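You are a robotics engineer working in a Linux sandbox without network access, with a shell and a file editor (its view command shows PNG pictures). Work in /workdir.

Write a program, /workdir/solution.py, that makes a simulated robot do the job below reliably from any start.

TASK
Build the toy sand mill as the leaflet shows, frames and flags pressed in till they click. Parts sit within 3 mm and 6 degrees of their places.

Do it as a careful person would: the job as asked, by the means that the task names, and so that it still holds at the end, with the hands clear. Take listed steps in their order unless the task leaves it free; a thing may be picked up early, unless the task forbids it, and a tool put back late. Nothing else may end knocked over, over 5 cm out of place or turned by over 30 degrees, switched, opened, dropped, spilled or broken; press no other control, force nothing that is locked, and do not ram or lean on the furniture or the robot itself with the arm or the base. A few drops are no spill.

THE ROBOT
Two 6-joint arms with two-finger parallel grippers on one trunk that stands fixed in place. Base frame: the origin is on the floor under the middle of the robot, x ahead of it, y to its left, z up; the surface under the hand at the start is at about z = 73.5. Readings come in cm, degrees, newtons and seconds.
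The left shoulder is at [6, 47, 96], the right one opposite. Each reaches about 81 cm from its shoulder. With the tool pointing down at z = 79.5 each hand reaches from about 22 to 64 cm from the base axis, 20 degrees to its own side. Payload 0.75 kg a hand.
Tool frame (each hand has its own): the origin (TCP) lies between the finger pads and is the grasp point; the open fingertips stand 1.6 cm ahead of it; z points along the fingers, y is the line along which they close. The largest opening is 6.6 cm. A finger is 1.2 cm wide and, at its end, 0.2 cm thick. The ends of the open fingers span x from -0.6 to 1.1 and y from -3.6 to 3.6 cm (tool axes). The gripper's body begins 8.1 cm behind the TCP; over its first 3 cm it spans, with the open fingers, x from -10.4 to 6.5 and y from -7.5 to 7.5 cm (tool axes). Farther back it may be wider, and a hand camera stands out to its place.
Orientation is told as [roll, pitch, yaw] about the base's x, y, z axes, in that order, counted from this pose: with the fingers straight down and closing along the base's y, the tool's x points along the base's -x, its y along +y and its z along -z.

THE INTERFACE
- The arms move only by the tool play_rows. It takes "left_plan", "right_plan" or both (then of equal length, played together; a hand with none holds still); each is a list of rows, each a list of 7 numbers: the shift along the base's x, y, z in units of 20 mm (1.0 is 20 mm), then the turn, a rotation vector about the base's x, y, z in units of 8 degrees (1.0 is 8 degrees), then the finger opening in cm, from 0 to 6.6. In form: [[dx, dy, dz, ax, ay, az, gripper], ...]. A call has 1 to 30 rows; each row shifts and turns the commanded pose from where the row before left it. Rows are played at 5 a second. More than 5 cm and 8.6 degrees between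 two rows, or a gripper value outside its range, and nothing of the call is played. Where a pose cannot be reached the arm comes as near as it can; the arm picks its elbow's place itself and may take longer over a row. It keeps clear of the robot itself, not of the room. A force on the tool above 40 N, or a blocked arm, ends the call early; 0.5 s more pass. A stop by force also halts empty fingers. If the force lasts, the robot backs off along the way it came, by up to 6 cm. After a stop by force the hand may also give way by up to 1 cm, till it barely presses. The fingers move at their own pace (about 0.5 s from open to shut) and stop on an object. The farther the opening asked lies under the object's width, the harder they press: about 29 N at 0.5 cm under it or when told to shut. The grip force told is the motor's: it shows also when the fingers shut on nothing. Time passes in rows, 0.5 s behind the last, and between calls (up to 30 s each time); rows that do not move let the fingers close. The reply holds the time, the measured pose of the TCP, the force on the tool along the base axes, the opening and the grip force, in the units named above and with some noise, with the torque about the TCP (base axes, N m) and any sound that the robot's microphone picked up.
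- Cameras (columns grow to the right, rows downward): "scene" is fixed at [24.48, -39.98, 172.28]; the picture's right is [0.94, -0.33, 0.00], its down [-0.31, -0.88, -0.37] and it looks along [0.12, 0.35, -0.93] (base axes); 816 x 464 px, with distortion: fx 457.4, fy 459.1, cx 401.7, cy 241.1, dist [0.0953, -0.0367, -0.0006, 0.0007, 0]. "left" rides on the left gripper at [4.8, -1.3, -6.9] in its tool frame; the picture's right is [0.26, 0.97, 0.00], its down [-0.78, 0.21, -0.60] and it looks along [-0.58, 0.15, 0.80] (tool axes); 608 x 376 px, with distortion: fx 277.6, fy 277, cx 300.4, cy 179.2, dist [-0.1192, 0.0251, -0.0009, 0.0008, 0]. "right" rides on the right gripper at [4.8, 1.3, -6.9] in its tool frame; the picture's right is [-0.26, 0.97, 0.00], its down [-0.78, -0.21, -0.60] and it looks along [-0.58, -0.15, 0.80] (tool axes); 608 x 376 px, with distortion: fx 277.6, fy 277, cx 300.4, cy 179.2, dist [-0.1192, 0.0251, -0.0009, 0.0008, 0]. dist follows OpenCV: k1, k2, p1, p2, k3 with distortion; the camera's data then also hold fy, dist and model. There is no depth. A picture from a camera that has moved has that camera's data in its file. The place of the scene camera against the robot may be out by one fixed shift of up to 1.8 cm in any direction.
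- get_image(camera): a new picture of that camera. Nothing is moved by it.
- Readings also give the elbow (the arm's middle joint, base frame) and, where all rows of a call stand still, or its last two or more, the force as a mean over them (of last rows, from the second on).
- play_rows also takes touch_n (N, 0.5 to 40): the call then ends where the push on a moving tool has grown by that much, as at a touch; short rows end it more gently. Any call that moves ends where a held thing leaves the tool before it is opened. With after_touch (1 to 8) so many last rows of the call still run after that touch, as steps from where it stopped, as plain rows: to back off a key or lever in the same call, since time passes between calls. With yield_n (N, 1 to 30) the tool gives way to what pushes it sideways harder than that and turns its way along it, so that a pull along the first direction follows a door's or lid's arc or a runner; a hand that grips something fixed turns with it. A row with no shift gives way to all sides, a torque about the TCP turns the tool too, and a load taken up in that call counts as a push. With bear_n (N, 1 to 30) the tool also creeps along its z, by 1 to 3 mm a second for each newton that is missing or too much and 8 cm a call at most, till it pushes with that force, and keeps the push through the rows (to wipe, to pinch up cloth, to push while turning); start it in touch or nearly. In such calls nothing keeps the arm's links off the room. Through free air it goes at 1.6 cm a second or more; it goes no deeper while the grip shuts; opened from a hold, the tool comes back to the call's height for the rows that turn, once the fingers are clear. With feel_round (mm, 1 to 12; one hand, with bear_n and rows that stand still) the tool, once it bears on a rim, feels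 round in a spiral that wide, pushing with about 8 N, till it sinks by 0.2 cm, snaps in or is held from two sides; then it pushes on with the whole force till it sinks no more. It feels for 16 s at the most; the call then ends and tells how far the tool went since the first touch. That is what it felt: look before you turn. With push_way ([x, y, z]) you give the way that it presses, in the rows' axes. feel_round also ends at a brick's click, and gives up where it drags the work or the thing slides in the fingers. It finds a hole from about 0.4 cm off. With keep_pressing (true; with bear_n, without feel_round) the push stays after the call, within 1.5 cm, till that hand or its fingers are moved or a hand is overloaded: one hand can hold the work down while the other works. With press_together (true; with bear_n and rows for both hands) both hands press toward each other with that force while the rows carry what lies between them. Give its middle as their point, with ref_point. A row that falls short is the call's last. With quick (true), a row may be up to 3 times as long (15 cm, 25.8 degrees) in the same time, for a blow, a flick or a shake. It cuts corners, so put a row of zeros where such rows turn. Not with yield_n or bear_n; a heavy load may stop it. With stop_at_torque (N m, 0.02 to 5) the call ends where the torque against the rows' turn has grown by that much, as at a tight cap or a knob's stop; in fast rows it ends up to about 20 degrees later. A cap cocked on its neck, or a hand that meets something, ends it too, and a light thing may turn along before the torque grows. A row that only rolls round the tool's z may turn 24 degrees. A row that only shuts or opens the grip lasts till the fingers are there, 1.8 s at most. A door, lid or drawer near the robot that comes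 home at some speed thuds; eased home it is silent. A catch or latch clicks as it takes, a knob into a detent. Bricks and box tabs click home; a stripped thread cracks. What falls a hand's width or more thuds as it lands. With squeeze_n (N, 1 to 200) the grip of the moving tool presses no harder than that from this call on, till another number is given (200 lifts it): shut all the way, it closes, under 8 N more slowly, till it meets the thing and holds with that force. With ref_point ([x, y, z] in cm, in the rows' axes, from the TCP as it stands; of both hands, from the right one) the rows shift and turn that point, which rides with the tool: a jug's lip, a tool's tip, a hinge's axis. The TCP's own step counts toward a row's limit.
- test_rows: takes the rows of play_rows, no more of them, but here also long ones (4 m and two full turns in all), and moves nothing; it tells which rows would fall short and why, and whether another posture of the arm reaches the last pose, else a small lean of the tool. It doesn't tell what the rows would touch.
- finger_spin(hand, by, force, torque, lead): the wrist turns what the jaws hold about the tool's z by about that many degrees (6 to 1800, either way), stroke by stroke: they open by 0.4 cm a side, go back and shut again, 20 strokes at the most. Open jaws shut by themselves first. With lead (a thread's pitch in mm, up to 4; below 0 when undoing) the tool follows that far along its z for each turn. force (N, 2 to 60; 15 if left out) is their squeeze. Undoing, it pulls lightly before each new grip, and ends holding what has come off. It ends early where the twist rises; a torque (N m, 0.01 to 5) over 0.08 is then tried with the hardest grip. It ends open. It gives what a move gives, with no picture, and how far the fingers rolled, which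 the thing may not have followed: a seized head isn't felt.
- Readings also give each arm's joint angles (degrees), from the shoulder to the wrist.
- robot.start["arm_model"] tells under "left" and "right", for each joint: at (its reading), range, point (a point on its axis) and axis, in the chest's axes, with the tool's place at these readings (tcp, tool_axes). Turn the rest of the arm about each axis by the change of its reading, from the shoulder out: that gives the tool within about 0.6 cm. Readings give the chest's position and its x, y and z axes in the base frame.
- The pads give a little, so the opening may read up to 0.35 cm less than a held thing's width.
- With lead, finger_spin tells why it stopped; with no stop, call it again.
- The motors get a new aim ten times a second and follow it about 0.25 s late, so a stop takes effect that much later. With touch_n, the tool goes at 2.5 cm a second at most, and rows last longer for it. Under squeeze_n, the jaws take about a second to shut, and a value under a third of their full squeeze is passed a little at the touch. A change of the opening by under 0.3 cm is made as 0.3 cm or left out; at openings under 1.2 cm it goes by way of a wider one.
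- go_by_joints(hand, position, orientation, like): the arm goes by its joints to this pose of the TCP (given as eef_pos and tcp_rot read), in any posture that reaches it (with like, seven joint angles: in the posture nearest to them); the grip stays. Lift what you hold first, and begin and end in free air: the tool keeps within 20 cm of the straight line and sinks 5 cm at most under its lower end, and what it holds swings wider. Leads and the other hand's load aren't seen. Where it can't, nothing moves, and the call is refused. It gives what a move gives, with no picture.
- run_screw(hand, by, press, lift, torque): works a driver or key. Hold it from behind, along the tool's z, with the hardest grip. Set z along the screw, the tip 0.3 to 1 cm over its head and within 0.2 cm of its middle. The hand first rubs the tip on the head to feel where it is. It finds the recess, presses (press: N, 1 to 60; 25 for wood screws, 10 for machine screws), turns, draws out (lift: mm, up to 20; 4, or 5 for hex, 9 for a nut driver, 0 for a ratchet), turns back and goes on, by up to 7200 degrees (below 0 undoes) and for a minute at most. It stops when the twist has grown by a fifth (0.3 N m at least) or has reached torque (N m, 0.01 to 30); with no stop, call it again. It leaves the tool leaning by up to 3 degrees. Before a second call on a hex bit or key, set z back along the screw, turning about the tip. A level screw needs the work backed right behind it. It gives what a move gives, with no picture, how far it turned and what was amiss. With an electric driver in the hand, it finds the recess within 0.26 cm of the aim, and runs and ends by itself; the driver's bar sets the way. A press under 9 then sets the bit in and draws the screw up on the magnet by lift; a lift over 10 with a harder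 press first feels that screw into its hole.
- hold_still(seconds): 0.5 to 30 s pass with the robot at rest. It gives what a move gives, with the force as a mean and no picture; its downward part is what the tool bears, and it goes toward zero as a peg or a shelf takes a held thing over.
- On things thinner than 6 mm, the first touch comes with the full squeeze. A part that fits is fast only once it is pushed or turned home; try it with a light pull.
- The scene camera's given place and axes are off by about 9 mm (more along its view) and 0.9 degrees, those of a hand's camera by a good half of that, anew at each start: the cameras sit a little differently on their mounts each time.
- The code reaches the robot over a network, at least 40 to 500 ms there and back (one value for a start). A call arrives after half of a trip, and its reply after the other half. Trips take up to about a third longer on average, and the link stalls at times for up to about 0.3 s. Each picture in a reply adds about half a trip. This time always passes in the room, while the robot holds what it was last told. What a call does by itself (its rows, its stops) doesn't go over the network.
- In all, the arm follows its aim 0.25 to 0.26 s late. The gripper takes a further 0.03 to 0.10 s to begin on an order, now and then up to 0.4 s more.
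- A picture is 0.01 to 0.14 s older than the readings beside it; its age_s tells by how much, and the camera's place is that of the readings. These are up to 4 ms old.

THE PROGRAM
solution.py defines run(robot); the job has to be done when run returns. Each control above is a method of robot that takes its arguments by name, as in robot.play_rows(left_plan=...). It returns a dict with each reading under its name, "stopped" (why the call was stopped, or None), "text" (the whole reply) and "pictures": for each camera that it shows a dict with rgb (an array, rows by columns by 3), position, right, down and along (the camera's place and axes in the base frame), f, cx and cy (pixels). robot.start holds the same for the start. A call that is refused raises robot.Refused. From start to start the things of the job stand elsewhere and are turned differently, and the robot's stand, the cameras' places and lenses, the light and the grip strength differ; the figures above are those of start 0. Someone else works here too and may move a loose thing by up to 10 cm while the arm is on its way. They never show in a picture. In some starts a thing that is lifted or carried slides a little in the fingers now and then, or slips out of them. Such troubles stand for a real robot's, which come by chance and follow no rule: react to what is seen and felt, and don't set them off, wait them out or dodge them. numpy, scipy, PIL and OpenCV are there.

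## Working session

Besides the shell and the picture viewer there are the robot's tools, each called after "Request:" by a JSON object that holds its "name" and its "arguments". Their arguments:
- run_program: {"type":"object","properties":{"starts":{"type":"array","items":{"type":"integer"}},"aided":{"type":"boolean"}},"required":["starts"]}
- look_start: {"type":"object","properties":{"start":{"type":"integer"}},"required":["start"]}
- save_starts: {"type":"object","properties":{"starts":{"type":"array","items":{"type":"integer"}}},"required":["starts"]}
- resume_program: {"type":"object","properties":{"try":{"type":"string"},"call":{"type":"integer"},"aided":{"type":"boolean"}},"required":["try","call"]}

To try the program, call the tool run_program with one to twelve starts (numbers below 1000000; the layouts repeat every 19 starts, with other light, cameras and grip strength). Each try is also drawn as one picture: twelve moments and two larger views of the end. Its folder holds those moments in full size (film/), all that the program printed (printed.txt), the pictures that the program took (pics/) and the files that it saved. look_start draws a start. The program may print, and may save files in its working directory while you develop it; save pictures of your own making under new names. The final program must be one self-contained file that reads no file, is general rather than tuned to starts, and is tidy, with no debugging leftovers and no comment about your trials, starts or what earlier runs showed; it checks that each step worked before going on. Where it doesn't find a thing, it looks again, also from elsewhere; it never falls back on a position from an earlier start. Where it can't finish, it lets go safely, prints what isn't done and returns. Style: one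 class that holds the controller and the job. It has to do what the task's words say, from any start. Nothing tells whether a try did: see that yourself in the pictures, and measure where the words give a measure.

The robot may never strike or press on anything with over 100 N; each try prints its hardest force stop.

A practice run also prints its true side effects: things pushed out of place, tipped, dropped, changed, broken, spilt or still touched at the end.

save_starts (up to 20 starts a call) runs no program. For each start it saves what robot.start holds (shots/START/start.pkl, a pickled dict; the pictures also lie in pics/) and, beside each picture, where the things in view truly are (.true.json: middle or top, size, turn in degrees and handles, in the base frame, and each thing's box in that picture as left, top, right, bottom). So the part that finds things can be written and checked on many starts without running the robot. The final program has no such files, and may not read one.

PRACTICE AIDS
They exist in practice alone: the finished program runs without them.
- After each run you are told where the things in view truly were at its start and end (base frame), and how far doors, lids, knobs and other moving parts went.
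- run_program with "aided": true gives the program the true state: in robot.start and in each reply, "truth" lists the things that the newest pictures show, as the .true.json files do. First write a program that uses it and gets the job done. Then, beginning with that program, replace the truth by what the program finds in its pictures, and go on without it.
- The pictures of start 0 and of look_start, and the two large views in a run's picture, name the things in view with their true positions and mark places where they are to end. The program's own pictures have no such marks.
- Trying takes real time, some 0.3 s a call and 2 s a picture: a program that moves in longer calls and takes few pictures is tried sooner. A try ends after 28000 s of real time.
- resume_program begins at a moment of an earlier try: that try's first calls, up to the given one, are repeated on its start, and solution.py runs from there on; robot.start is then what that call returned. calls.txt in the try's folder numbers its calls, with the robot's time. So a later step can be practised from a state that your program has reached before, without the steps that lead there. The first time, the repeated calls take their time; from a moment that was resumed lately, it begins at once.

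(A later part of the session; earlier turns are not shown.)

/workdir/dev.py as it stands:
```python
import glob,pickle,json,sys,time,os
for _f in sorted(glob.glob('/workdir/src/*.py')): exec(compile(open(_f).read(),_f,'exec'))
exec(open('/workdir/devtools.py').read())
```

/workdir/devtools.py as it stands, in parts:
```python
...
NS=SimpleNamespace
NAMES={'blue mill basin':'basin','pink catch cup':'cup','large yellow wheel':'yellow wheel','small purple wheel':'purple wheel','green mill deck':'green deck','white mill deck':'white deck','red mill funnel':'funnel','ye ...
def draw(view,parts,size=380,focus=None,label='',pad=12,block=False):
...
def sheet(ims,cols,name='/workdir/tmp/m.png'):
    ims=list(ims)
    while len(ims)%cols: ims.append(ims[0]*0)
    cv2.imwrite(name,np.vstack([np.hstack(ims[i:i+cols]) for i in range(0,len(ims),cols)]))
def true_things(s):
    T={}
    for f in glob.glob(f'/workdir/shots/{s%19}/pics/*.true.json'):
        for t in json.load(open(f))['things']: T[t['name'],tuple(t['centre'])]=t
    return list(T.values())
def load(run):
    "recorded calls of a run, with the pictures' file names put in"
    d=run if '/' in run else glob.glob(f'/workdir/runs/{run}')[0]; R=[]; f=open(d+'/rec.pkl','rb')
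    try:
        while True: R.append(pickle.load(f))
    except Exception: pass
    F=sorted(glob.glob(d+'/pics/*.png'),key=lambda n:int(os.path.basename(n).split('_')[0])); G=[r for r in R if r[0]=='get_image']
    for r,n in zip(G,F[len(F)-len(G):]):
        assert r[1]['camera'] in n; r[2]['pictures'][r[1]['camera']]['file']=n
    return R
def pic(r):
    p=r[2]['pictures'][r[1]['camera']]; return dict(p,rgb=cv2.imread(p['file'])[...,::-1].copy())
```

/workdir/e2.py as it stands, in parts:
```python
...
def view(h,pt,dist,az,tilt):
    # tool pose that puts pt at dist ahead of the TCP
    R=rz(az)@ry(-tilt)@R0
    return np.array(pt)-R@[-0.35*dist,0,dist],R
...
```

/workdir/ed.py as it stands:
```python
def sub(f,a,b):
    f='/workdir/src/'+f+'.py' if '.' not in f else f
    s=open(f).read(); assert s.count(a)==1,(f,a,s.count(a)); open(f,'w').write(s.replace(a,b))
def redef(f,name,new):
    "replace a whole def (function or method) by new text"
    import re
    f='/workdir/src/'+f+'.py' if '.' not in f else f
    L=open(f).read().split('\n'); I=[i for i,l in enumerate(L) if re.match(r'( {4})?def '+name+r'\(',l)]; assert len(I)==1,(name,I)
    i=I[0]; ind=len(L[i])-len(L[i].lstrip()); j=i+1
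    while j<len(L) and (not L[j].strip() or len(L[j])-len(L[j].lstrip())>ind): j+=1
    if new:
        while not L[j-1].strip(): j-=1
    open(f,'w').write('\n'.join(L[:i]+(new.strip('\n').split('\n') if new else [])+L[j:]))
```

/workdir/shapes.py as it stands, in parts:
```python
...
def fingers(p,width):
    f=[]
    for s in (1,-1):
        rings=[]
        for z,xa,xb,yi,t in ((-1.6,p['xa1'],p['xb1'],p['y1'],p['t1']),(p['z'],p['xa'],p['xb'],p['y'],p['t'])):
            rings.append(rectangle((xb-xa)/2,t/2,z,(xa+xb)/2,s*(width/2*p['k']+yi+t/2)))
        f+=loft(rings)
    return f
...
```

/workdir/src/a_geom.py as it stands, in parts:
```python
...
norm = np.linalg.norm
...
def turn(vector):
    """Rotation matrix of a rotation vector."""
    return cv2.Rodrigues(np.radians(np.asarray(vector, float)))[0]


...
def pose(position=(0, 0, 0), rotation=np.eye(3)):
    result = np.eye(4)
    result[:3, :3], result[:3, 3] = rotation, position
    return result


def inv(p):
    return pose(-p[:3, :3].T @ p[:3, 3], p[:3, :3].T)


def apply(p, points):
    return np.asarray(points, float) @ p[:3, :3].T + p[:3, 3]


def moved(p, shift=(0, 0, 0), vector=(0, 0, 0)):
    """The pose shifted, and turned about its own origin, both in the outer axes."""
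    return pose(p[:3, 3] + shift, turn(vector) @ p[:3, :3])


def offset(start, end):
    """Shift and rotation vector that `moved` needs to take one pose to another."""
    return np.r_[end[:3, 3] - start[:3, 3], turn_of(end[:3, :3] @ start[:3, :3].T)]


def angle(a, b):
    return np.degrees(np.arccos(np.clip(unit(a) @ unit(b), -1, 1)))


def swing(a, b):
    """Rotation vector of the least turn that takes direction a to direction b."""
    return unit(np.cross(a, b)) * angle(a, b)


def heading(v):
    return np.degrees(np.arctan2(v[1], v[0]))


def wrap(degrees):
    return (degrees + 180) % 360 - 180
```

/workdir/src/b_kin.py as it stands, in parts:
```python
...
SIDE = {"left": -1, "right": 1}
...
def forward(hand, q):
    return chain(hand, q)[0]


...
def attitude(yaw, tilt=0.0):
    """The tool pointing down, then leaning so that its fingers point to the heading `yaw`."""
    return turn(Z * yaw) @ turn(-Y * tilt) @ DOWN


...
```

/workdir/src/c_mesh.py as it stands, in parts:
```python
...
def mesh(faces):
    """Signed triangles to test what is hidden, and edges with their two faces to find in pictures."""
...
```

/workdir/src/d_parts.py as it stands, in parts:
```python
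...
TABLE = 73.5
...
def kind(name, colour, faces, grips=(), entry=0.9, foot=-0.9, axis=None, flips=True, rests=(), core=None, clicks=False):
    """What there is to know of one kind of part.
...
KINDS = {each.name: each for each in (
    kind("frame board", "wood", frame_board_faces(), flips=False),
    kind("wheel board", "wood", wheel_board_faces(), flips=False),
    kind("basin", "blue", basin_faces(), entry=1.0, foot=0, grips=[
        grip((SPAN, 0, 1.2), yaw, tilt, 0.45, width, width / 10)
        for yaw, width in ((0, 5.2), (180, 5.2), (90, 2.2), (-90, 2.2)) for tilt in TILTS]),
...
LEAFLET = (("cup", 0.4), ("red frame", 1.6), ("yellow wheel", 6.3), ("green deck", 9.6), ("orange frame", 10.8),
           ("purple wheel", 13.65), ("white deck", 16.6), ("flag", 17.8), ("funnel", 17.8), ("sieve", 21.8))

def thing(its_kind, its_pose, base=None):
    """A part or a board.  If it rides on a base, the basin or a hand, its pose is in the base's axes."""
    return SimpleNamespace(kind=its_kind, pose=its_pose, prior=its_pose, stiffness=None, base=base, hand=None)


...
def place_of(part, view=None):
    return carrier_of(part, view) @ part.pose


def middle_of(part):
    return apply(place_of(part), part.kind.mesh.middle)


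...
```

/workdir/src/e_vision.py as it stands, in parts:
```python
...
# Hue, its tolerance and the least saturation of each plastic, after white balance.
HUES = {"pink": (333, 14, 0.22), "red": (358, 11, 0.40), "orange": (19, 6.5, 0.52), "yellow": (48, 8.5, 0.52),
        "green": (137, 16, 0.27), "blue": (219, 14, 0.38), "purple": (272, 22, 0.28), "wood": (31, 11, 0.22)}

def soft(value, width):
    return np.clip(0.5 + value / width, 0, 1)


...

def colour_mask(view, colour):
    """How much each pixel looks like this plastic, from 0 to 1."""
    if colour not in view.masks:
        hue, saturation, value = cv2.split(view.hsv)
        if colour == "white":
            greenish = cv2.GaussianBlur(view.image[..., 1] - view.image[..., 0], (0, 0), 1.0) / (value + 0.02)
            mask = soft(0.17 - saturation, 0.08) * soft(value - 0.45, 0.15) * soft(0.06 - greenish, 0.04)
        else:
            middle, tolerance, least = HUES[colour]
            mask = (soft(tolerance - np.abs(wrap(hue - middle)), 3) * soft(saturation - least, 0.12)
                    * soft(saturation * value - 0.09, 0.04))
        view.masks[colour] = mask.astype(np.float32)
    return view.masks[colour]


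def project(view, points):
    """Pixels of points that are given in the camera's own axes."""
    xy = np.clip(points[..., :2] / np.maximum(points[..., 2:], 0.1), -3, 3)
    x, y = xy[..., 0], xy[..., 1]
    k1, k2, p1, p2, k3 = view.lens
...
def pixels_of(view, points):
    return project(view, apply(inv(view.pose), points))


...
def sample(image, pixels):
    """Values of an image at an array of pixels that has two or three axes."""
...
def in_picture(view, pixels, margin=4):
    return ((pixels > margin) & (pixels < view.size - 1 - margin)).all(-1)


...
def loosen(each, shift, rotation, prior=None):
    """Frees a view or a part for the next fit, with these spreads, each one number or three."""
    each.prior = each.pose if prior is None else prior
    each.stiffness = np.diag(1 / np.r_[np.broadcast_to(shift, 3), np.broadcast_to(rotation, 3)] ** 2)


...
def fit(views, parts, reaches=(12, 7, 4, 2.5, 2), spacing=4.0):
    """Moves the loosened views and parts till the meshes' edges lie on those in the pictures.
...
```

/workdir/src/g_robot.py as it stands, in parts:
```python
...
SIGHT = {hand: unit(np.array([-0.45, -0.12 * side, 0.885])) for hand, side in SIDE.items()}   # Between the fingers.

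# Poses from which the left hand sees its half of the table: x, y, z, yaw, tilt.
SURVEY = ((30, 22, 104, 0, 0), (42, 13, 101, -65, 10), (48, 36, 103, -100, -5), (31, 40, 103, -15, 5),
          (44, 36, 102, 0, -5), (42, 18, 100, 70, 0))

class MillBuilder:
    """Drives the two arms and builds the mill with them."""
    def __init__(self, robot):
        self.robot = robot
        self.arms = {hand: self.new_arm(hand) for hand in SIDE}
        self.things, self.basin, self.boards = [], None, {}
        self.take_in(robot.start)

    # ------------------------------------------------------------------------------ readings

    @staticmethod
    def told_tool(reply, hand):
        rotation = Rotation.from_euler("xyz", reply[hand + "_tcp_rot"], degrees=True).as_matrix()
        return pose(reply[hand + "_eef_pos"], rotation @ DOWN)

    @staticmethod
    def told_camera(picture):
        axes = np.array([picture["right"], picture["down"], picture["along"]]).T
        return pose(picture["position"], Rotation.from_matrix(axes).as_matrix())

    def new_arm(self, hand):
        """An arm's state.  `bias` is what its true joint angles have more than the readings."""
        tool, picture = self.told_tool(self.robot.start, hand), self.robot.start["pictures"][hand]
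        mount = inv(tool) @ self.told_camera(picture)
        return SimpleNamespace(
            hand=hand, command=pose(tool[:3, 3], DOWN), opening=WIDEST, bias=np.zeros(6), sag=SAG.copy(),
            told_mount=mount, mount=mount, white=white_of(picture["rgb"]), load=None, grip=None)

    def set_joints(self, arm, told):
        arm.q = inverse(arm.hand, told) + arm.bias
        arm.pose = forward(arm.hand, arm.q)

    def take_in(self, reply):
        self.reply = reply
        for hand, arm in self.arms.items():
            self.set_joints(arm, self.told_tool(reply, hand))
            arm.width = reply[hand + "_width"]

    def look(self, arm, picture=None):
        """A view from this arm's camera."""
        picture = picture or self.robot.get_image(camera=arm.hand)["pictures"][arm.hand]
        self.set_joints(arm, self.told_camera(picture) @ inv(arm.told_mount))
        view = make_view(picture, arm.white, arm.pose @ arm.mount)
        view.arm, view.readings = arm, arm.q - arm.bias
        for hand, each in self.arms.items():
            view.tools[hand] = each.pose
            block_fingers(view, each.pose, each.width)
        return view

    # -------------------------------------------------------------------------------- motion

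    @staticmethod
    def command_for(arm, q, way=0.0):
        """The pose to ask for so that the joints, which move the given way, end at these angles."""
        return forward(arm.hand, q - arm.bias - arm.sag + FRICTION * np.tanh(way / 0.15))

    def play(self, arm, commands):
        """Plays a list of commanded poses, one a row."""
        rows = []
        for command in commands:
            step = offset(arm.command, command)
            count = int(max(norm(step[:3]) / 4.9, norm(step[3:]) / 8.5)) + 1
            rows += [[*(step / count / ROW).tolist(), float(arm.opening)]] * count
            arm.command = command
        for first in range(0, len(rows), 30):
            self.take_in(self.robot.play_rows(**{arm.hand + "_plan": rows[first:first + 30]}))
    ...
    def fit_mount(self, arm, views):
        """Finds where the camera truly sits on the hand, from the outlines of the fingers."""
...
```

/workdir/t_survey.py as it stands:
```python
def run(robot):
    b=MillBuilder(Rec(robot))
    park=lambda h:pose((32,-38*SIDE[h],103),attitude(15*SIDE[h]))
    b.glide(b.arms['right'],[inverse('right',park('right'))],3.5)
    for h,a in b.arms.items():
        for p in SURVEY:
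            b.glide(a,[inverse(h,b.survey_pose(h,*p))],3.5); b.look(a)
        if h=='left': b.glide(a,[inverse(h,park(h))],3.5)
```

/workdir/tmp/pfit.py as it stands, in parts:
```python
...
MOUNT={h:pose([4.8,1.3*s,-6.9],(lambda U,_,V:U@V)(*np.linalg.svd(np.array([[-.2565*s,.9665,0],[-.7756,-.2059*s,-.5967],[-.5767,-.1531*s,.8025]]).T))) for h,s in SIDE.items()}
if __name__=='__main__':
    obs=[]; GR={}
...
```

View /workdir/tmp/m.png

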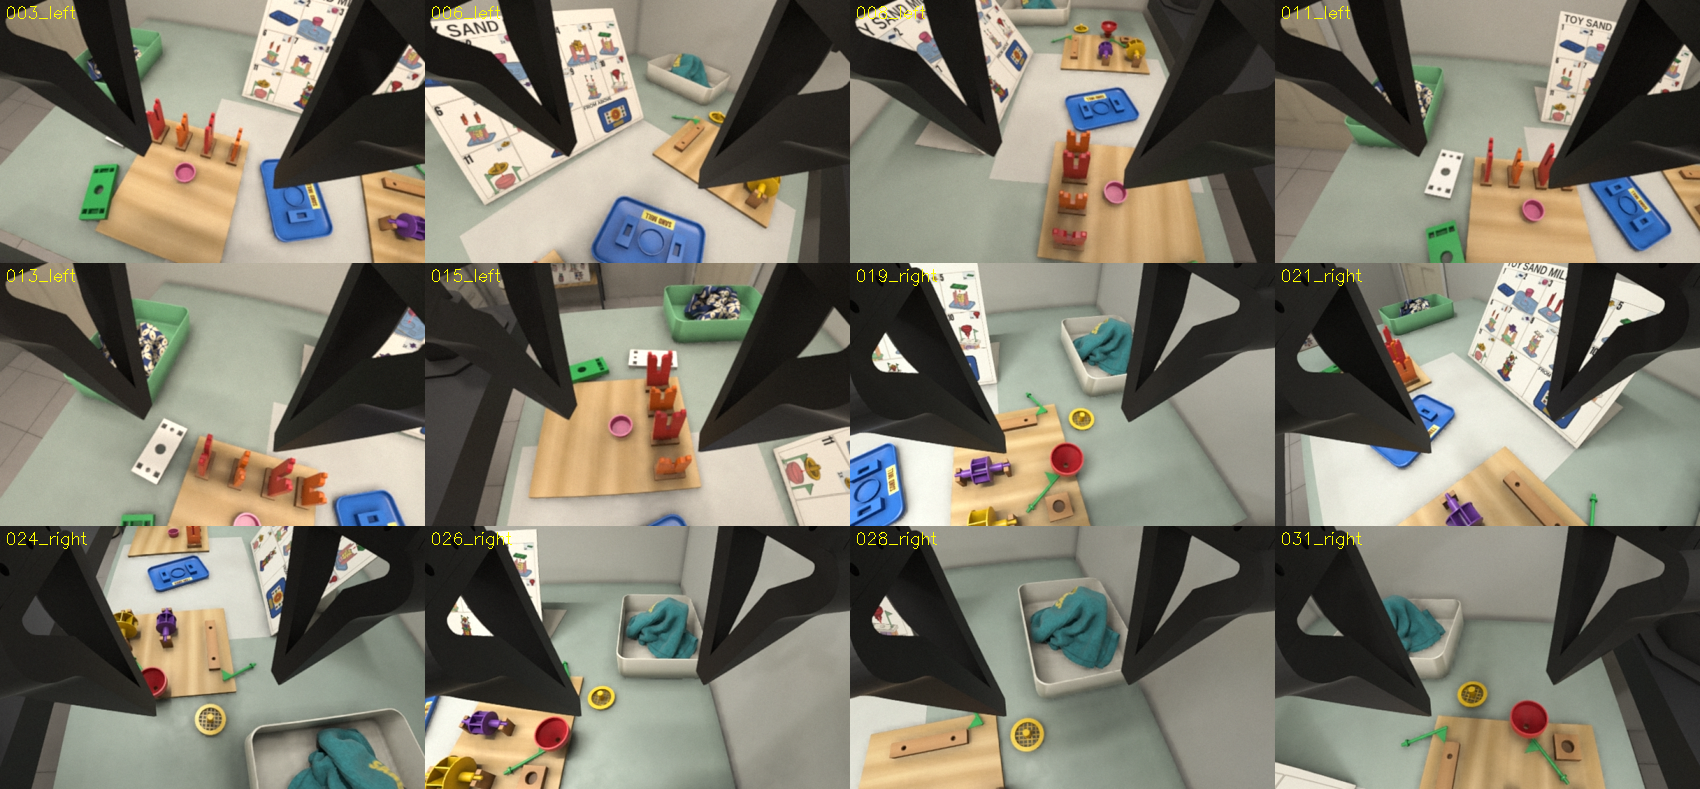

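```bash
cd /workdir && cat > src/f_search.py <<'E'
# ------------------------------------------------------------------------------------ search
# Parts are looked for in a plan of the table: columns go along x, rows along y.

CELL, PLAN_LEVEL, PLAN_CORNER, PLAN_SIZE = 0.2, TABLE + 1.2, np.array([10.0, -70.0]), (360, 680)
TABLE_TOP = np.array([[18.0, -64.0], [69.0, 58.0]])     # Where a part can lie within the arms' reach.


def cells_of(view, points):
    """Where in the plan the camera sees these points."""
    rays = points - view.pose[:3, 3]
    flat = view.pose[:2, 3] + rays[:, :2] * (PLAN_LEVEL - view.pose[2, 3]) / np.minimum(rays[:, 2:], -1)
    return (flat - PLAN_CORNER) / CELL


def silhouette(view, shape, place, flatten, canvas):
    """Draws a mesh filled on the canvas; `flatten` takes its points there."""
    corners = np.round(16 * flatten(apply(place, shape.corners))).astype(np.int32)
    for face in np.flatnonzero(((apply(inv(place), view.pose[:3, 3]) - shape.anchors) * shape.normals).sum(1) > 0):
        cv2.fillPoly(canvas, [corners[shape.cuts[face]:shape.cuts[face + 1]]], 1, shift=4)
    return canvas


def cover(view, parts):
    """The pixels that these parts take."""
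    canvas = np.zeros_like(view.blocked)
    for part in parts:
        if apply(inv(view.pose), middle_of(part))[2] > 3:
            silhouette(view, part.kind.mesh, place_of(part, view), lambda points: pixels_of(view, points), canvas)
    return canvas


def evidence(view, colour, others):
    """The pixels that show a colour and those that would show it, as nothing else is in the way."""
    hidden = np.maximum(view.blocked, cv2.dilate(cover(view, others), np.ones((3, 3))))
    if colour == "wood":
        hidden = np.max([hidden] + [colour_mask(view, other) for other in HUES if other != colour], 0)
    return colour_mask(view, colour) * (1 - hidden), 1 - hidden


def overlap(view, part, others):
    """How well a part's silhouette agrees with its colour in a view, and the share of it that is in sight."""
    mask, free = evidence(view, part.kind.colour, others)
    shape = cover(view, [part])
    both, around = (shape * mask).sum(), (cv2.dilate(shape, np.ones((11, 11))) * mask).sum()
    inside = in_picture(view, pixels_of(view, apply(place_of(part, view), part.kind.cloud[::5])), 0).mean()
    return both / ((shape * free).sum() + around - both + 1), inside * (shape * free).sum() / (shape.sum() + 1)


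def resting_poses(its_kind):
    """Ways in which a part may lie on the table, at x = y = 0."""
    for rest in its_kind.rests:
        round_about_z = its_kind.axis is Z and norm(rest) % 180 == 0
        yaws = range(-24, 25, 6) if its_kind.colour == "wood" else (0,) if round_about_z else range(0, 360, 12)
        for yaw in yaws[:15] if its_kind.flips and norm(rest) % 180 == 0 else yaws:
            rotation = turn(yaw * Z) @ turn(rest)
            yield pose((TABLE + 0.5 - (its_kind.mesh.corners @ rotation[2]).min()) * Z, rotation)


def guesses(view, its_kind, others):
    """Poses at which a part of this kind would explain a patch of its colour, the best first."""
    grid = np.stack(np.meshgrid(*map(np.arange, PLAN_SIZE)), -1) * CELL + PLAN_CORNER
    pixels = pixels_of(view, np.dstack([grid, np.full(grid.shape[:2], PLAN_LEVEL)]))
    mask, free = (sample(image, pixels) * in_picture(view, pixels, 0) for image in evidence(view, its_kind.colour, others))
    _, _, stats, middles = cv2.connectedComponentsWithStats((mask > 0.5).astype(np.uint8))
    shape, found = its_kind.mesh, []
    half = int(0.8 * norm(shape.high - shape.low) / CELL) + 4
    least = 0.08 * np.prod(np.sort(shape.high - shape.low)[1:]) / CELL ** 2
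    for middle in middles[1:][stats[1:, cv2.CC_STAT_AREA] > least].round():
        spot = np.r_[middle * CELL + PLAN_CORNER, PLAN_LEVEL]
        if (spot[:2] < TABLE_TOP[0]).any() or (spot[:2] > TABLE_TOP[1]).any() or angle(view.pose[:3, 3] - spot, Z) > 52:
            continue
        colour, sight = (cv2.getRectSubPix(image, (3 * half | 1,) * 2, middle) for image in (mask, free))
        for place in resting_poses(its_kind):
            centre, ray = apply(place, shape.middle), view.pose[:3, 3] - spot
            place = moved(place, spot + ray * (centre[2] - spot[2]) / ray[2] - centre)
            form = silhouette(view, shape, place, lambda points: cells_of(view, points) - middle + half,
                              np.zeros((2 * half + 1,) * 2, np.float32))
            both, seen, around = (cv2.matchTemplate(image, template, cv2.TM_CCORR) for image, template in (
                (colour, form), (sight, form), (colour, cv2.dilate(form, np.ones((half // 3 | 1,) * 2)))))
            merit = both / (0.8 * seen + 0.2 * form.sum() + around - both)
            _, best, _, where = cv2.minMaxLoc(merit)
            found.append((best, moved(place, np.r_[(np.array(where) - len(merit) // 2) * CELL, 0])))
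    return sorted(found, key=lambda guess: -guess[0])


def search(view, its_kind, others, tilt=6.0):
    """The best find of a part of this kind in a view, with its `merit`, or None."""
    best, large = None, not its_kind.grips or its_kind.name == "basin"
    for merit, place in guesses(view, its_kind, others)[:4]:
        if merit < 0.35:
            break
        part = thing(its_kind, place)
        loosen(part, 1.5, (tilt, tilt, 15))
        fit([view], [part], (24, 16) * large + (10, 6, 4, 3, 2), 5.0 if large else 2.5)
        part.agreement, part.in_sight = overlap(view, part, others)
        part.merit = part.agreement * part.score * min(part.in_sight / 0.8, 1)
        if not best or part.merit > best.merit:
            best = part
    return best


E
cat > tmp/t2.py <<'E'
import sys; sys.path.insert(0,'/workdir')
from dev import *
def replay(run):
    R=load(run); b=MillBuilder(NS(start=R[0][2])); V=[]
    for h,a in b.arms.items():
        p=R[0][2]['pictures'][h]; b.fit_mount(a,[(b.look(a,p),a.width)]); V.append(b.look(a,p))
    for r in R[1:]:
        if r[0]=='get_image': V.append(b.look(b.arms[r[1]['camera']],pic(r)))
        else: b.take_in(r[2])
    return b,V
if __name__=='__main__':
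  for s in (10,5):
    b,V=replay(f'009_start{s}'); T={NAMES[t['name']]:t for t in true_things(s)}; ims=[]
    for i,v in enumerate(V):
        print(i,v.arm.hand[0],end=' ')
        for n in ('basin','frame board' if v.arm.hand=='left' else 'wheel board'):
            t0=time.time(); p=search(v,KINDS[n],[])
            if p: print(n[:5],'m%.2f a%.2f s%.2f v%.2f'%(p.merit,p.agreement,p.score,p.in_sight),(middle_of(p)-T[n]['centre']).round(1),'%.1f'%angle(p.pose[:3,2],Z),'%.1fs'%(time.time()-t0),end=' | ')
        print()
E
python tmp/t2.py
```

```text
0 l basin m0.71 a0.88 s0.96 v0.67 [ 0.7  2.4 -1.5] 3.6 0.5s | frame m0.67 a0.96 s0.86 v0.64 [0.8 2.3 0.1] 3.3 0.9s | 
1 r basin m0.84 a0.93 s0.90 v0.84 [-1.2  1.6  0.5] 4.3 0.9s | wheel m0.79 a0.95 s0.89 v0.75 [-1.3  1.4 -0.6] 3.7 1.2s | 
2 l basin m0.82 a0.89 s1.00 v0.74 [ 1.3  2.3 -1. ] 3.8 0.9s | frame m0.81 a0.96 s0.84 v0.90 [1.4 2.2 0.3] 3.8 1.6s | 
3 l basin m0.87 a0.90 s0.98 v0.78 [ 0.7  1.9 -1. ] 3.8 0.4s | frame m0.52 a0.95 s0.88 v0.50 [  2.  -49.1  -2.9] 4.4 0.6s | 
4 l basin m0.87 a0.87 s1.00 v1.00 [-0.1  2.5 -2.1] 4.5 0.5s | frame m0.83 a0.95 s0.94 v0.74 [-0.1  2.1 -0.6] 4.1 0.5s | 
5 l basin m0.84 a0.89 s0.94 v0.88 [-0.5  2.9 -2. ] 4.5 0.5s | frame m0.76 a0.97 s0.93 v0.67 [-0.1  2.3 -1.2] 3.7 0.4s | 
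6 l basin m0.28 a0.92 s0.76 v0.32 [-0.5  2.6 -1.4] 5.1 0.4s | frame m0.38 a0.92 s0.80 v0.41 [-0.2  2.2 -0.9] 2.7 0.6s | 
7 l frame m0.86 a0.96 s0.90 v0.80 [1.  2.  0.3] 3.6 0.5s | 
8 r basin m0.75 a0.90 s0.92 v0.73 [-0.8  2.5  1.3] 4.0 0.4s | wheel m0.57 a0.92 s0.80 v0.62 [-1.   2.   0.2] 3.7 0.5s | 
9 r basin m0.45 a0.88 s0.95 v0.43 [-0.5  1.5  1.6] 3.2 0.5s | wheel m0.35 a0.94 s1.00 v0.30 [-0.5  1.6  0. ] 3.5 0.4s | 
10 r wheel m0.58 a0.94 s0.74 v0.66 [0.1 1.8 0.7] 3.1 0.4s | 
11 r wheel m0.28 a0.89 s0.56 v0.45 [0.4 1.8 1.3] 2.9 0.4s | 
12 r wheel m0.44 a0.94 s0.99 v0.38 [0.3 2.  0.5] 4.2 0.4s | 
13 r wheel m0.44 a0.94 s0.85 v0.44 [-0.7  1.7  0.3] 4.4 0.5s | 
0 l basin m0.87 a0.96 s0.91 v0.81 [-0.8 -0.1 -0.1] 2.3 0.4s | frame m0.52 a0.78 s0.86 v0.62 [-0.5  0.   0. ] 1.9 0.4s | 
1 r basin m0.29 a0.97 s0.97 v0.24 [ 0.7 -1.1 -1.4] 0.8 0.3s | wheel m0.45 a0.95 s0.77 v0.49 [-0.2 -1.   0.1] 2.6 0.4s | 
2 l basin m0.91 a0.94 s0.98 v0.80 [-1.1 -0.5 -0.1] 1.6 0.5s | frame m0.47 a0.76 s0.82 v0.59 [-0.9 -0.3 -0.2] 2.0 0.6s | 
3 l basin m0.62 a0.93 s0.98 v0.55 [-0.8 -0.1  0.1] 2.0 0.3s | frame m0.14 a0.88 s0.79 v0.16 [-0.7 -0.   0.2] 0.4 0.4s | 
4 l frame m0.33 a0.79 s0.66 v0.50 [-0.7 -1.1 -0.7] 3.2 0.5s | 
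5 l frame m0.28 a0.70 s0.65 v0.50 [-3.  -1.2 -0.4] 1.7 0.5s | 
6 l 
7 l frame m0.25 a0.66 s0.92 v0.33 [-0.6 -0.3  0.2] 2.2 0.6s | 
8 r basin m0.85 a0.89 s0.98 v0.77 [ 1.3 -2.2 -0.7] 2.3 0.5s | wheel m0.69 a0.95 s0.81 v0.72 [ 0.1 -2.   0.6] 2.6 0.7s | 
9 r basin m0.90 a0.92 s0.98 v0.81 [ 0.4 -1.  -0.8] 1.2 0.5s | wheel m0.29 a0.89 s0.81 v0.33 [-1.4 53.7 -0.9] 4.0 0.7s | 
10 r basin m0.90 a0.90 s1.00 v1.00 [ 1.2 -1.1 -1.3] 2.7 0.7s | wheel m0.64 a0.95 s0.86 v0.63 [-0.2 -0.8  0.1] 2.8 0.8s | 
11 r basin m0.87 a0.89 s0.98 v0.91 [ 0.7 -1.8 -1.5] 2.6 0.4s | wheel m0.49 a0.93 s0.69 v0.60 [-0.4 -1.5 -0.5] 2.6 0.5s | 
12 r basin m0.19 a0.96 s1.00 v0.16 [ 0.6 -1.8 -0.8] 1.4 0.4s | wheel m0.43 a0.94 s0.80 v0.46 [-0.3 -1.3  0. ] 3.1 0.5s | 
13 r wheel m0.73 a0.95 s0.82 v0.75 [-0.5 -1.2  0.7] 2.3 0.5s | 
```

```bash
cd /workdir && cat > tmp/t3.py <<'E'
from t2 import *
PAL=dict(pink=(200,120,255),red=(0,0,255),orange=(0,120,255),yellow=(0,255,255),green=(0,200,0),blue=(255,80,0),purple=(200,0,150),wood=(50,80,110),white=(255,255,255))
def mview(v):
    m=sum(colour_mask(v,c)[...,None]*np.array(p) for c,p in PAL.items())*(1-v.blocked[...,None])+40*v.blocked[...,None]
    return [cv2.resize(np.clip(x,0,255).astype(np.uint8)[::-1,::-1],None,fx=.66,fy=.66,interpolation=cv2.INTER_AREA) for x in (v.image[...,::-1]*220,m)]
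if __name__=='__main__':
  ims=[]
  for s in (4,5,9,10,14,15):
    b,V=replay(f'009_start{s}'); print(s,[a.white for a in b.arms.values()])
    for i in (5,8): ims+=mview(V[i])
  sheet(ims,4)
E
python tmp/t3.py
```

```text
4 [array([229., 217., 196.], dtype=float32), array([208., 202., 188.], dtype=float32)]
5 [array([224., 225., 212.], dtype=float32), array([196., 191., 181.], dtype=float32)]
9 [array([200., 192., 174.], dtype=float32), array([162., 158., 147.], dtype=float32)]
10 [array([223., 214., 197.], dtype=float32), array([214., 211., 198.], dtype=float32)]
14 [array([199., 198., 185.], dtype=float32), array([211., 211., 206.], dtype=float32)]
15 [array([194., 191., 184.], dtype=float32), array([217., 208., 191.], dtype=float32)]
```

View /workdir/tmp/m.png

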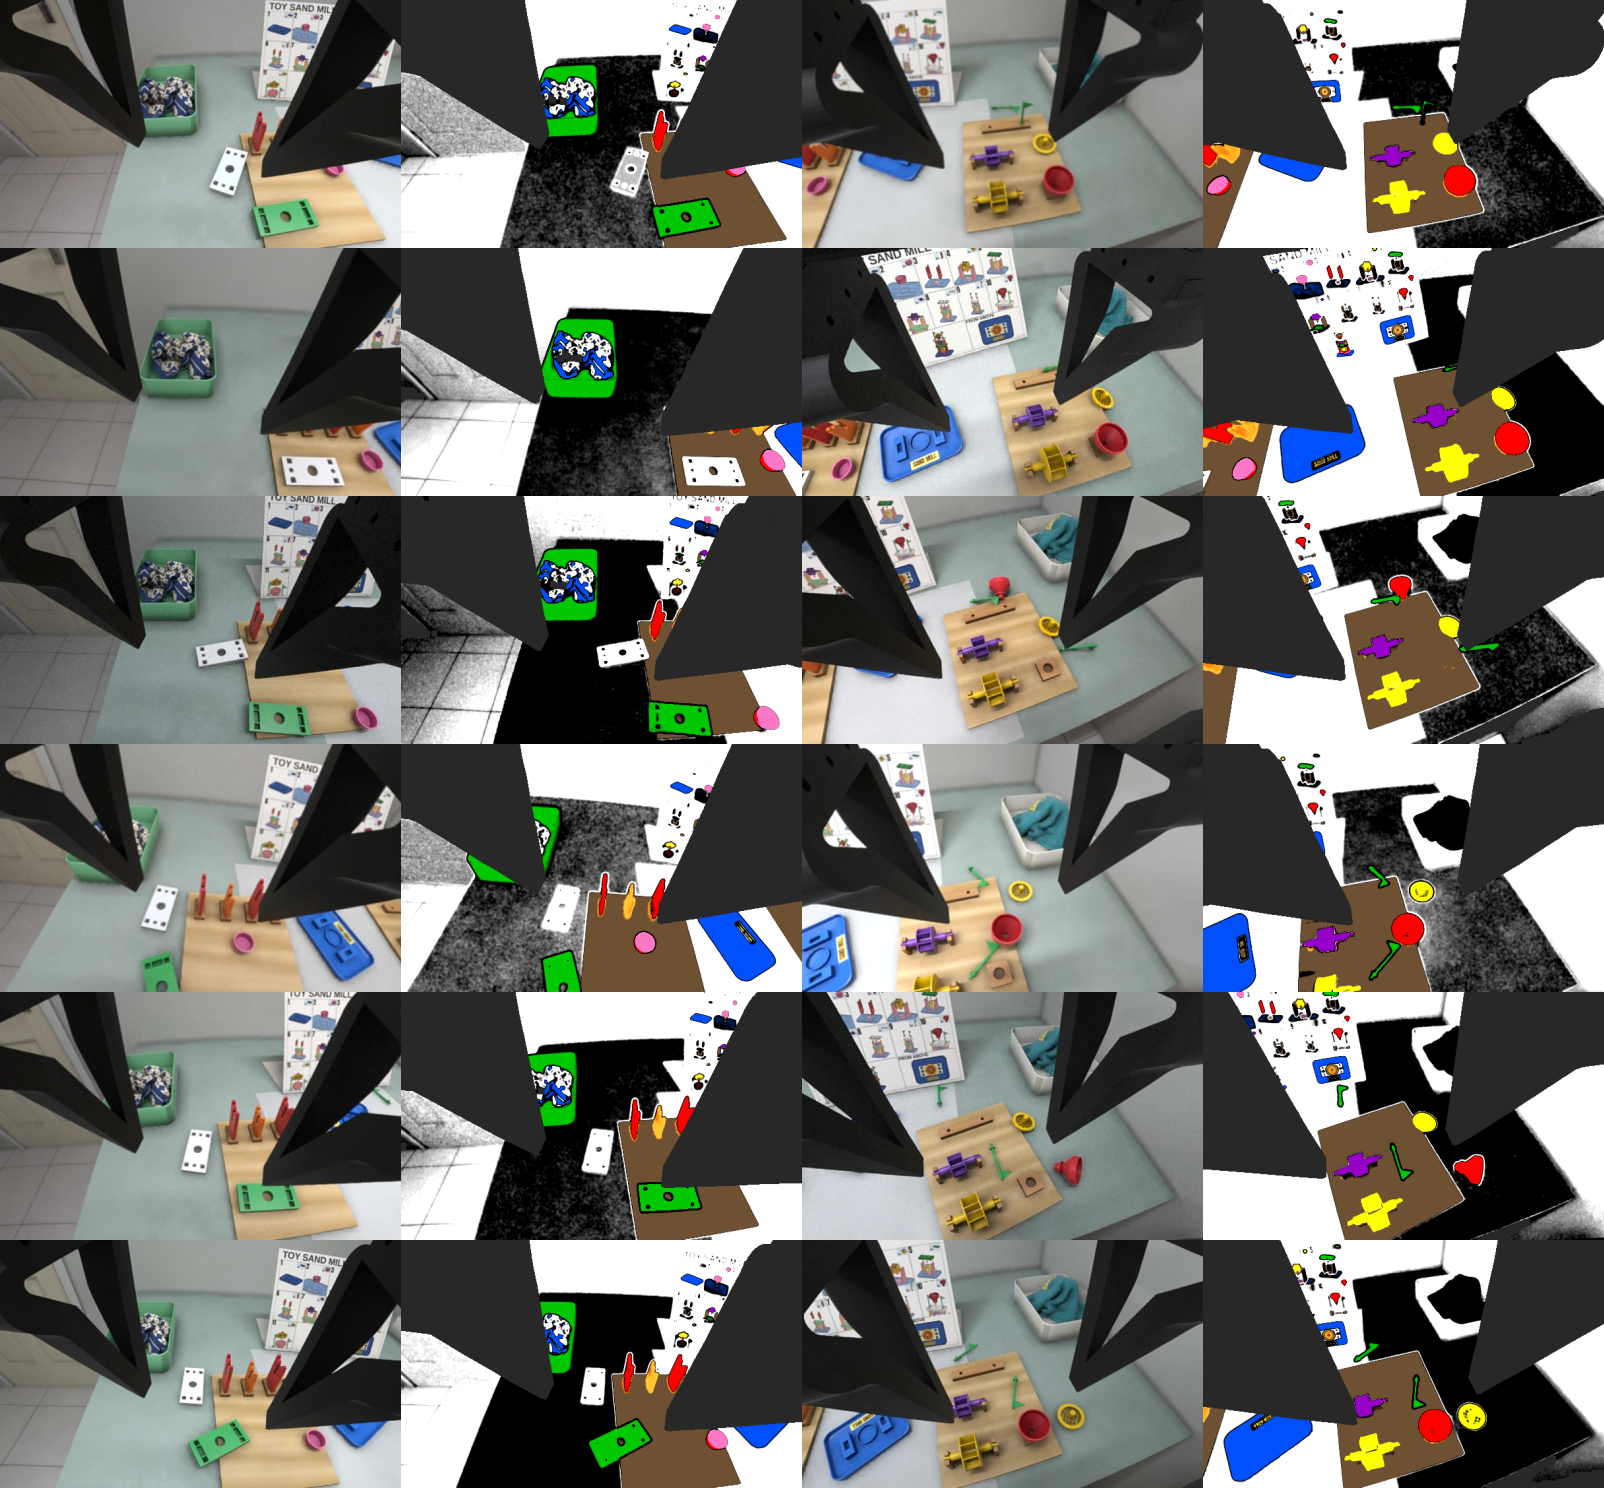

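```bash
cd /workdir && python - <<'E'
from ed import *
sub('e_vision','''HUES = {"pink": (333, 14, 0.22), "red": (358, 11, 0.40), "orange": (19, 6.5, 0.52), "yellow": (48, 8.5, 0.52),
        "green": (137, 16, 0.27), "blue": (219, 14, 0.38), "purple": (272, 22, 0.28), "wood": (31, 11, 0.22)}''',
'''HUES = {"pink": (333, 14, 0.22), "red": (358, 11, 0.40), "orange": (19, 6.5, 0.55), "yellow": (48, 8.5, 0.52),
        "blue": (219, 14, 0.38), "purple": (272, 22, 0.28), "wood": (31, 11, 0.22)}
PLASTICS = "pink", "red", "orange", "yellow", "green", "blue", "purple"''')
redef('e_vision','colour_mask','''
def colour_mask(view, colour):
    """How much each pixel looks like this colour, from 0 to 1.  That of white goes with the brightness."""
    if colour not in view.masks:
        hue, saturation, value = cv2.split(view.hsv)
        if colour == "white":
            mask = soft(0.22 - saturation, 0.1) * np.maximum(value - 0.3, 0) / 0.6
        elif colour == "green":
            red, green, blue = cv2.split(cv2.GaussianBlur(view.image, (0, 0), 0.7) + 0.02)
            mask = soft(0.76 - (red + blue) / 2 / green, 0.2) * soft(green / red - 0.97, 0.1) * soft(green / blue - 1.15, 0.1)
        else:
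            middle, tolerance, least = HUES[colour]
            mask = soft(tolerance - np.abs(wrap(hue - middle)), 3)
            if colour == "pink":    # In the shade it takes on the warmth of the wood.
                mask = np.maximum(mask, soft(9 - np.abs(wrap(hue - 353)), 3) * soft(0.6 - saturation, 0.06))
            mask *= soft(saturation - least, 0.12) * soft(saturation * value - 0.09, 0.04)
        view.masks[colour] = mask.astype(np.float32)
    return view.masks[colour]
''')
redef('f_search','evidence','''
def evidence(view, colour, others, level):
    """The pixels that show a colour to this level, and those in which nothing else is in the way."""
    hidden = np.maximum(view.blocked, cv2.dilate(cover(view, others), np.ones((3, 3))))
    if colour == "wood":
        hidden = np.max([hidden] + [colour_mask(view, plastic) for plastic in PLASTICS], 0)
    return soft(colour_mask(view, colour) - level, 0.1) * (1 - hidden), 1 - hidden
''')
redef('f_search','overlap','''
def overlap(view, part, others):
    """How well a part's silhouette agrees with its colour in a view, and the share of it that is in sight."""
    shape, level = cover(view, [part]), 0.5
    if part.kind.colour == "white" and shape.any():
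        level = max(0.8 * float(np.percentile(colour_mask(view, "white")[shape > 0], 60)), level)
    mask, free = evidence(view, part.kind.colour, others, level)
    both, around = (shape * mask).sum(), (cv2.dilate(shape, np.ones((11, 11))) * mask).sum()
    inside = in_picture(view, pixels_of(view, apply(place_of(part, view), part.kind.cloud[::5])), 0).mean()
    return both / ((shape * free).sum() + around - both + 1), inside * (shape * free).sum() / (shape.sum() + 1)
''')
redef('f_search','guesses','''
def patches(view, its_kind, others, region):
    """Patches of a kind's colour in the plan, as the plan of the colour, the plan of what is in sight, and the cell."""
    grid = np.stack(np.meshgrid(*map(np.arange, PLAN_SIZE)), -1) * CELL + PLAN_CORNER
    pixels = pixels_of(view, np.dstack([grid, np.full(grid.shape[:2], PLAN_LEVEL)]))
    size = np.prod(np.sort(its_kind.mesh.high - its_kind.mesh.low)[1:]) / CELL ** 2
    for level in np.arange(0.6, 1.4, 0.13, np.float32) if its_kind.colour == "white" else (0.5,):
        mask, free = (sample(image, pixels) * in_picture(view, pixels, 0)
                      for image in evidence(view, its_kind.colour, others, level))
        _, _, stats, middles = cv2.connectedComponentsWithStats((mask > 0.5).astype(np.uint8))
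        for area, cell in zip(stats[1:, cv2.CC_STAT_AREA], middles[1:].round()):
            spot = np.r_[cell * CELL + PLAN_CORNER, PLAN_LEVEL]
            inside = (spot[:2] > region[0]).all() and (spot[:2] < region[1]).all()
            if inside and 0.08 < area / size < 6 and angle(view.pose[:3, 3] - spot, Z) < 52:
                yield mask, free, cell


def guesses(view, its_kind, others, region):
    """Poses at which a part of this kind would explain a patch of its colour, the best first."""
    shape, found = its_kind.mesh, []
    half = int(0.8 * norm(shape.high - shape.low) / CELL) + 4
    for mask, free, cell in patches(view, its_kind, others, region):
        spot = np.r_[cell * CELL + PLAN_CORNER, PLAN_LEVEL]
        colour, sight = (cv2.getRectSubPix(image, (3 * half | 1,) * 2, cell) for image in (mask, free))
        for place in resting_poses(its_kind):
            centre, ray = apply(place, shape.middle), view.pose[:3, 3] - spot
            place = moved(place, spot + ray * (centre[2] - spot[2]) / ray[2] - centre)
            form = silhouette(view, shape, place, lambda points: cells_of(view, points) - cell + half,
                              np.zeros((2 * half + 1,) * 2, np.float32))
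            both, seen, around = (cv2.matchTemplate(image, template, cv2.TM_CCORR) for image, template in (
                (colour, form), (sight, form), (colour, cv2.dilate(form, np.ones((half // 3 | 1,) * 2)))))
            merit = both / (0.8 * seen + 0.2 * form.sum() + around - both)
            _, best, _, where = cv2.minMaxLoc(merit)
            found.append((best, moved(place, np.r_[(np.array(where) - len(merit) // 2) * CELL, 0])))
    return sorted(found, key=lambda guess: -guess[0])
''')
sub('f_search','def search(view, its_kind, others, tilt=6.0):','def search(view, its_kind, others, region=TABLE_TOP):')
sub('f_search','guesses(view, its_kind, others)[:4]','guesses(view, its_kind, others, region)[:4]')
sub('f_search','loosen(part, 1.5, (tilt, tilt, 15))','loosen(part, (1.5, 1.5, 1.5 if large else 0.6), 10)')
sub('f_search','np.arange(0.6, 1.4, 0.13, np.float32)','np.arange(0.6, 1.4, 0.13).tolist()')
sub('g_robot','''# Poses from which the left hand sees its half of the table: x, y, z, yaw, tilt.
SURVEY = ((30, 22, 104, 0, 0), (42, 13, 101, -65, 10), (48, 36, 103, -100, -5), (31, 40, 103, -15, 5),
          (44, 36, 102, 0, -5), (42, 18, 100, 70, 0))''','''# Where the left hand looks to see its half of the table, and how it is turned: x, y, yaw, tilt.
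SURVEY = (43, 22, 0, -5), (47, -2, -60, 8), (42, 20, -100, -5), (38, 38, -10, -10), (55, 27, 0, 0), (42, 30, 70, 0)
MIDDLE = -4.0   # The y of the line between the two halves.''')
redef('g_robot','survey_pose','''
    @staticmethod
    def aimed(arm, point, yaw, tilt, distance):
        """The tool pose from which the camera sees a point between the fingers."""
        return pose(point, attitude(yaw, tilt)) @ pose(-arm.mount[:3, 3] - distance * SIGHT[arm.hand])

    def survey_poses(self, arm):
        side = SIDE[arm.hand]
        return [self.aimed(arm, (x, MIDDLE - side * (y - MIDDLE), TABLE), -side * yaw, tilt, 39) for x, y, yaw, tilt in SURVEY]

    def calibrate(self, views):
        """Finds the errors of the joints' readings, from the boards and the basin, which lie still and level."""
        (near, right), (far, left) = TABLE_TOP
        regions = {"basin": TABLE_TOP, "frame board": ((near, MIDDLE), (far, left)), "wheel board": ((near, right), (far, MIDDLE))}
        finds = [(view, search(view, KINDS[name], [], region)) for view in views for name, region in regions.items()]
        finds = [(view, find) for view, find in finds if find and find.merit > 0.3]
        if {find.kind.name for _, find in finds} != set(regions):
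            raise RuntimeError("the basin and the two boards were not all found")
        sightings = [(view, list(regions).index(find.kind.name), inv(view.pose) @ find.pose,
                      np.linalg.cholesky(np.linalg.inv(4 * find.spread + np.diag([0.02] * 3 + [0.09] * 3))).T)
                     for view, find in finds]

        def unpack(numbers):
            return (dict(zip(SIDE, numbers[:12].reshape(2, 6))),
                    [pose((x, y, TABLE), turn(yaw * Z)) for x, y, yaw in numbers[12:].reshape(3, 3)])

        def errors(numbers):
            biases, places = unpack(numbers)
            result = [numbers[:12] / 2.5]
            for view, index, relative, weight in sightings:
                seen = forward(view.arm.hand, view.readings + biases[view.arm.hand]) @ view.arm.mount @ relative
                result.append(weight @ offset(nearest_twin(KINDS["basin"], seen, places[index]), places[index]))
            return np.concatenate(result)

        best = [max((find for _, find in finds if find.kind.name == name), key=lambda find: find.merit) for name in regions]
        numbers = np.r_[np.zeros(12), np.ravel([(*find.pose[:2, 3], heading(find.pose[:, 0])) for find in best])]
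        for loss in ("soft_l1", "cauchy"):
            numbers = least_squares(errors, numbers, loss=loss, f_scale=2.0, max_nfev=25).x
        biases, places = unpack(numbers)
        for hand, arm in self.arms.items():
            arm.bias = biases[hand]
        for view in views:
            view.pose = forward(view.arm.hand, view.readings + view.arm.bias) @ view.arm.mount
        self.things = [thing(KINDS[name], place) for name, place in zip(regions, places)]
        self.basin, *self.boards = self.things
        self.take_in(self.reply)
        return errors(numbers)[12:].reshape(-1, 6)
''')
sub('d_parts','def thing(','''def nearest_twin(its_kind, place, wanted):
    """Of the poses that look the same as this one, that which is turned most like the wanted one."""
    twin = max((place @ twin for twin in its_kind.twins), key=lambda each: np.trace(each[:3, :3].T @ wanted[:3, :3]))
    if its_kind.axis is None:
        return twin
    return pose(place[:3, 3], turn(swing(wanted[:3, :3] @ its_kind.axis, twin[:3, :3] @ its_kind.axis)) @ wanted[:3, :3])


def thing(''')
E
cat > tmp/t4.py <<'E'
from t2 import *
for run in sys.argv[1:]:
    s=int(run.split('start')[1]); b,V=replay(run); t0=time.time(); r=b.calibrate(V); T=true_things(s)
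    err=lambda p:min(((middle_of(p)-t['centre']).round(1) for t in T if NAMES[t['name']]==p.kind.name),key=norm)
    print(s,len(r),r.std(0),[a.bias for a in b.arms.values()],[err(p) for p in b.things],'%.0fs'%(time.time()-t0))
    for n,_ in LEAFLET:
        t0=time.time(); P=[search(v,KINDS[n],[]) for v in V]; P=[p for p in P if p]
        print('  %-13s'%n,'true',' '.join('%.2f'%m for m in sorted([p.merit for p in P if norm(err(p))<1.5])[::-1][:5]),'| false',' '.join('%.2f'%m for m in sorted([p.merit for p in P if norm(err(p))>=1.5])[::-1][:3]),err(max(P,key=lambda p:p.merit)),'%.0fs'%(time.time()-t0))
E
export OMP_NUM_THREADS=1 OPENBLAS_NUM_THREADS=1; (python tmp/t4.py 009_start4 009_start9 > tmp/o1 2>&1 &) ; python tmp/t4.py 009_start5 009_start10; sleep 8; cat tmp/o1
```

```text
5 18 [0.69 0.58 0.47 1.53 0.28 0.22] [array([ 0.21,  0.23, -0.71, -1.33,  0.3 ,  1.02]), array([-0.6 , -0.09, -0.13,  2.37, -0.81, -3.33])] [array([0.2, 0.3, 0. ]), array([0.2, 0.4, 0. ]), array([0.2, 0.2, 0. ])] 15s
  cup           true 0.80 0.78 0.68 0.65 0.62 | false 0.21 [0.2 0.5 0.5] 3s
  red frame     true 0.67 0.66 0.53 0.43 0.35 | false 0.44 0.23 0.21 [ 0.3  0.3 -0.3] 5s
  yellow wheel  true 0.65 0.32 | false 0.53 0.19 0.15 [ 0.4 -0.1 -0.8] 4s
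  green deck    true 0.85 0.36 | false 0.45 0.23 0.17 [ 0.1  0.2 -0. ] 6s
  orange frame  true 0.83 0.82 0.76 0.72 0.72 | false 0.20 [ 0.2 -0.  -0.3] 6s
  purple wheel  true 0.84 0.62 0.60 0.51 0.41 | false  [ 0.2 -0.1 -0.5] 3s
  white deck    true 0.75 0.65 0.59 0.59 0.55 | false 0.39 0.34 0.31 [ 0.2  0.2 -0.2] 45s
  flag          true 0.79 0.78 0.76 0.63 0.62 | false 0.28 0.28 0.27 [ 0.4  0.2 -0.1] 9s
  funnel        true  | false 0.89 0.74 0.57 [ 0.9 -2.1 -0.6] 5s
  sieve         true 0.95 0.95 0.82 0.79 | false 0.43 0.28 0.15 [ 0.2  0.1 -0. ] 3s
10 23 [0.34 0.44 0.63 0.61 0.47 0.52] [array([-0.51, -0.14, -0.55,  3.48, -0.73, -0.87]), array([ 0.18,  0.5 , -0.87, -2.99,  1.8 ,  0.88])] [array([ 0.1, -0.6,  0. ]), array([ 0.3, -0.6,  0. ]), array([-0.2, -0.5,  0. ])] 16s
  cup           true 0.77 0.69 0.66 0.61 0.56 | false  [ 0.3 -0.6  0.4] 3s
  red frame     true 0.73 0.67 0.66 0.56 0.42 | false 0.62 0.34 0.33 [ 0.9 -0.2 -0.7] 8s
  yellow wheel  true 0.77 0.45 0.43 | false 0.61 0.14 0.12 [-0.   0.3 -0.8] 4s
  green deck    true 0.82 0.81 0.67 0.58 | false 0.14 [ 0.3 -0.5  0.1] 5s
  orange frame  true 0.82 0.79 0.79 0.76 0.76 | false 0.24 [ 0.5 -0.7 -0.5] 5s
  purple wheel  true 0.51 0.47 0.45 0.45 0.44 | false 0.74 [ 0.3 -1.5 -1. ] 4s
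  white deck    true 0.76 | false 0.73 0.64 0.48 [ 0.6 -0.3 -0.4] 47s
  flag          true 0.83 0.82 0.79 0.64 0.45 | false 0.64 0.34 0.25 [-0.3 -0.5  0.1] 8s
  funnel        true  | false 0.89 0.87 0.73 [-0.7 -2.3 -0.4] 8s
  sieve         true 0.94 0.85 0.42 | false 0.49 0.44 0.41 [-0.4 -0.6  0. ] 3s
4 21 [0.55 0.49 0.46 0.47 0.39 0.47] [array([ 0.6 ,  0.61, -1.13, -3.42,  0.12, -0.55]), array([ 1.67,  0.72, -1.17, -3.15, -2.06, -3.02])] [array([0.8, 0.4, 0. ]), array([0.6, 0.4, 0. ]), array([1.2, 0.3, 0. ])] 14s
  cup           true 0.83 0.71 0.67 0.66 0.62 | false 0.81 0.45 [ 0.8  0.3 -0.4] 4s
  red frame     true 0.71 0.68 0.67 0.51 0.50 | false 0.52 0.43 0.34 [ 0.8  0.8 -0.4] 7s
  yellow wheel  true 0.50 | false 0.71 0.60 0.57 [ 1.2  0.  -0.9] 5s
  green deck    true 0.93 0.88 0.88 0.76 0.33 | false 0.25 [0.5 0.4 0. ] 7s
  orange frame  true 0.87 0.83 0.79 0.78 0.70 | false 0.72 0.72 [ 0.9  0.7 -0.4] 6s
  purple wheel  true 0.72 | false 0.55 0.49 0.43 [ 1.1  0.  -0.6] 3s
  white deck    true 0.77 0.76 0.60 | false 0.60 0.55 0.48 [0.4 0.6 0.2] 42s
  flag          true 0.74 0.69 | false 0.71 0.66 0.61 [0.8 0.4 0.3] 9s
  funnel        true  | false 0.90 0.70 0.67 [ 2.2 -2.1 -0.8] 6s
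  sieve         true 0.91 0.90 0.83 | false 0.91 0.90 0.32 [ 1.4  0.3 -0.3] 3s
9 18 [1.3  0.54 1.39 0.64 1.15 0.33] [array([ 0.09,  0.69, -1.26, -1.07,  2.97, -0.51]), array([-1.25, -0.24, -0.04,  3.46,  0.43,  3.44])] [array([0., 0., 0.]), array([-0.2,  0.1,  0. ]), array([-0.1,  0.1,  0. ])] 16s
  cup           true 0.92 0.82 0.73 0.73 0.73 | false  [-0.1 -0.5 -0.8] 4s
  red frame     true 0.74 0.71 0.63 0.37 0.33 | false 0.50 0.36 0.35 [ 0.1  0.5 -0.5] 10s
  yellow wheel  true 0.69 0.67 0.59 0.47 | false 0.47 0.19 [-0.  -0.2 -0.7] 5s
  green deck    true 0.91 0.83 0.82 0.75 0.15 | false 0.25 [-0.4  0.1  0. ] 10s
  orange frame  true 0.87 0.85 0.83 0.73 0.66 | false  [-0.2  0.1 -0.4] 5s
  purple wheel  true 0.59 0.55 0.53 0.52 0.47 | false 0.22 [ 0.3 -0.3 -0.9] 3s
  white deck    true 0.80 0.75 0.53 0.49 | false 0.62 0.31 0.27 [-0.2  0.2  0.2] 41s
  flag          true 0.70 0.51 0.50 0.48 0.47 | false 0.27 0.25 0.17 [ 0.9 -0.4 -1.1] 9s
  funnel        true 0.86 0.85 0.80 0.77 0.74 | false 0.49 0.42 0.39 [-0.   0.1 -0.3] 7s
  sieve         true 0.94 0.94 0.93 0.80 0.75 | false 0.52 [-0.2  0.4 -0.5] 3s
```

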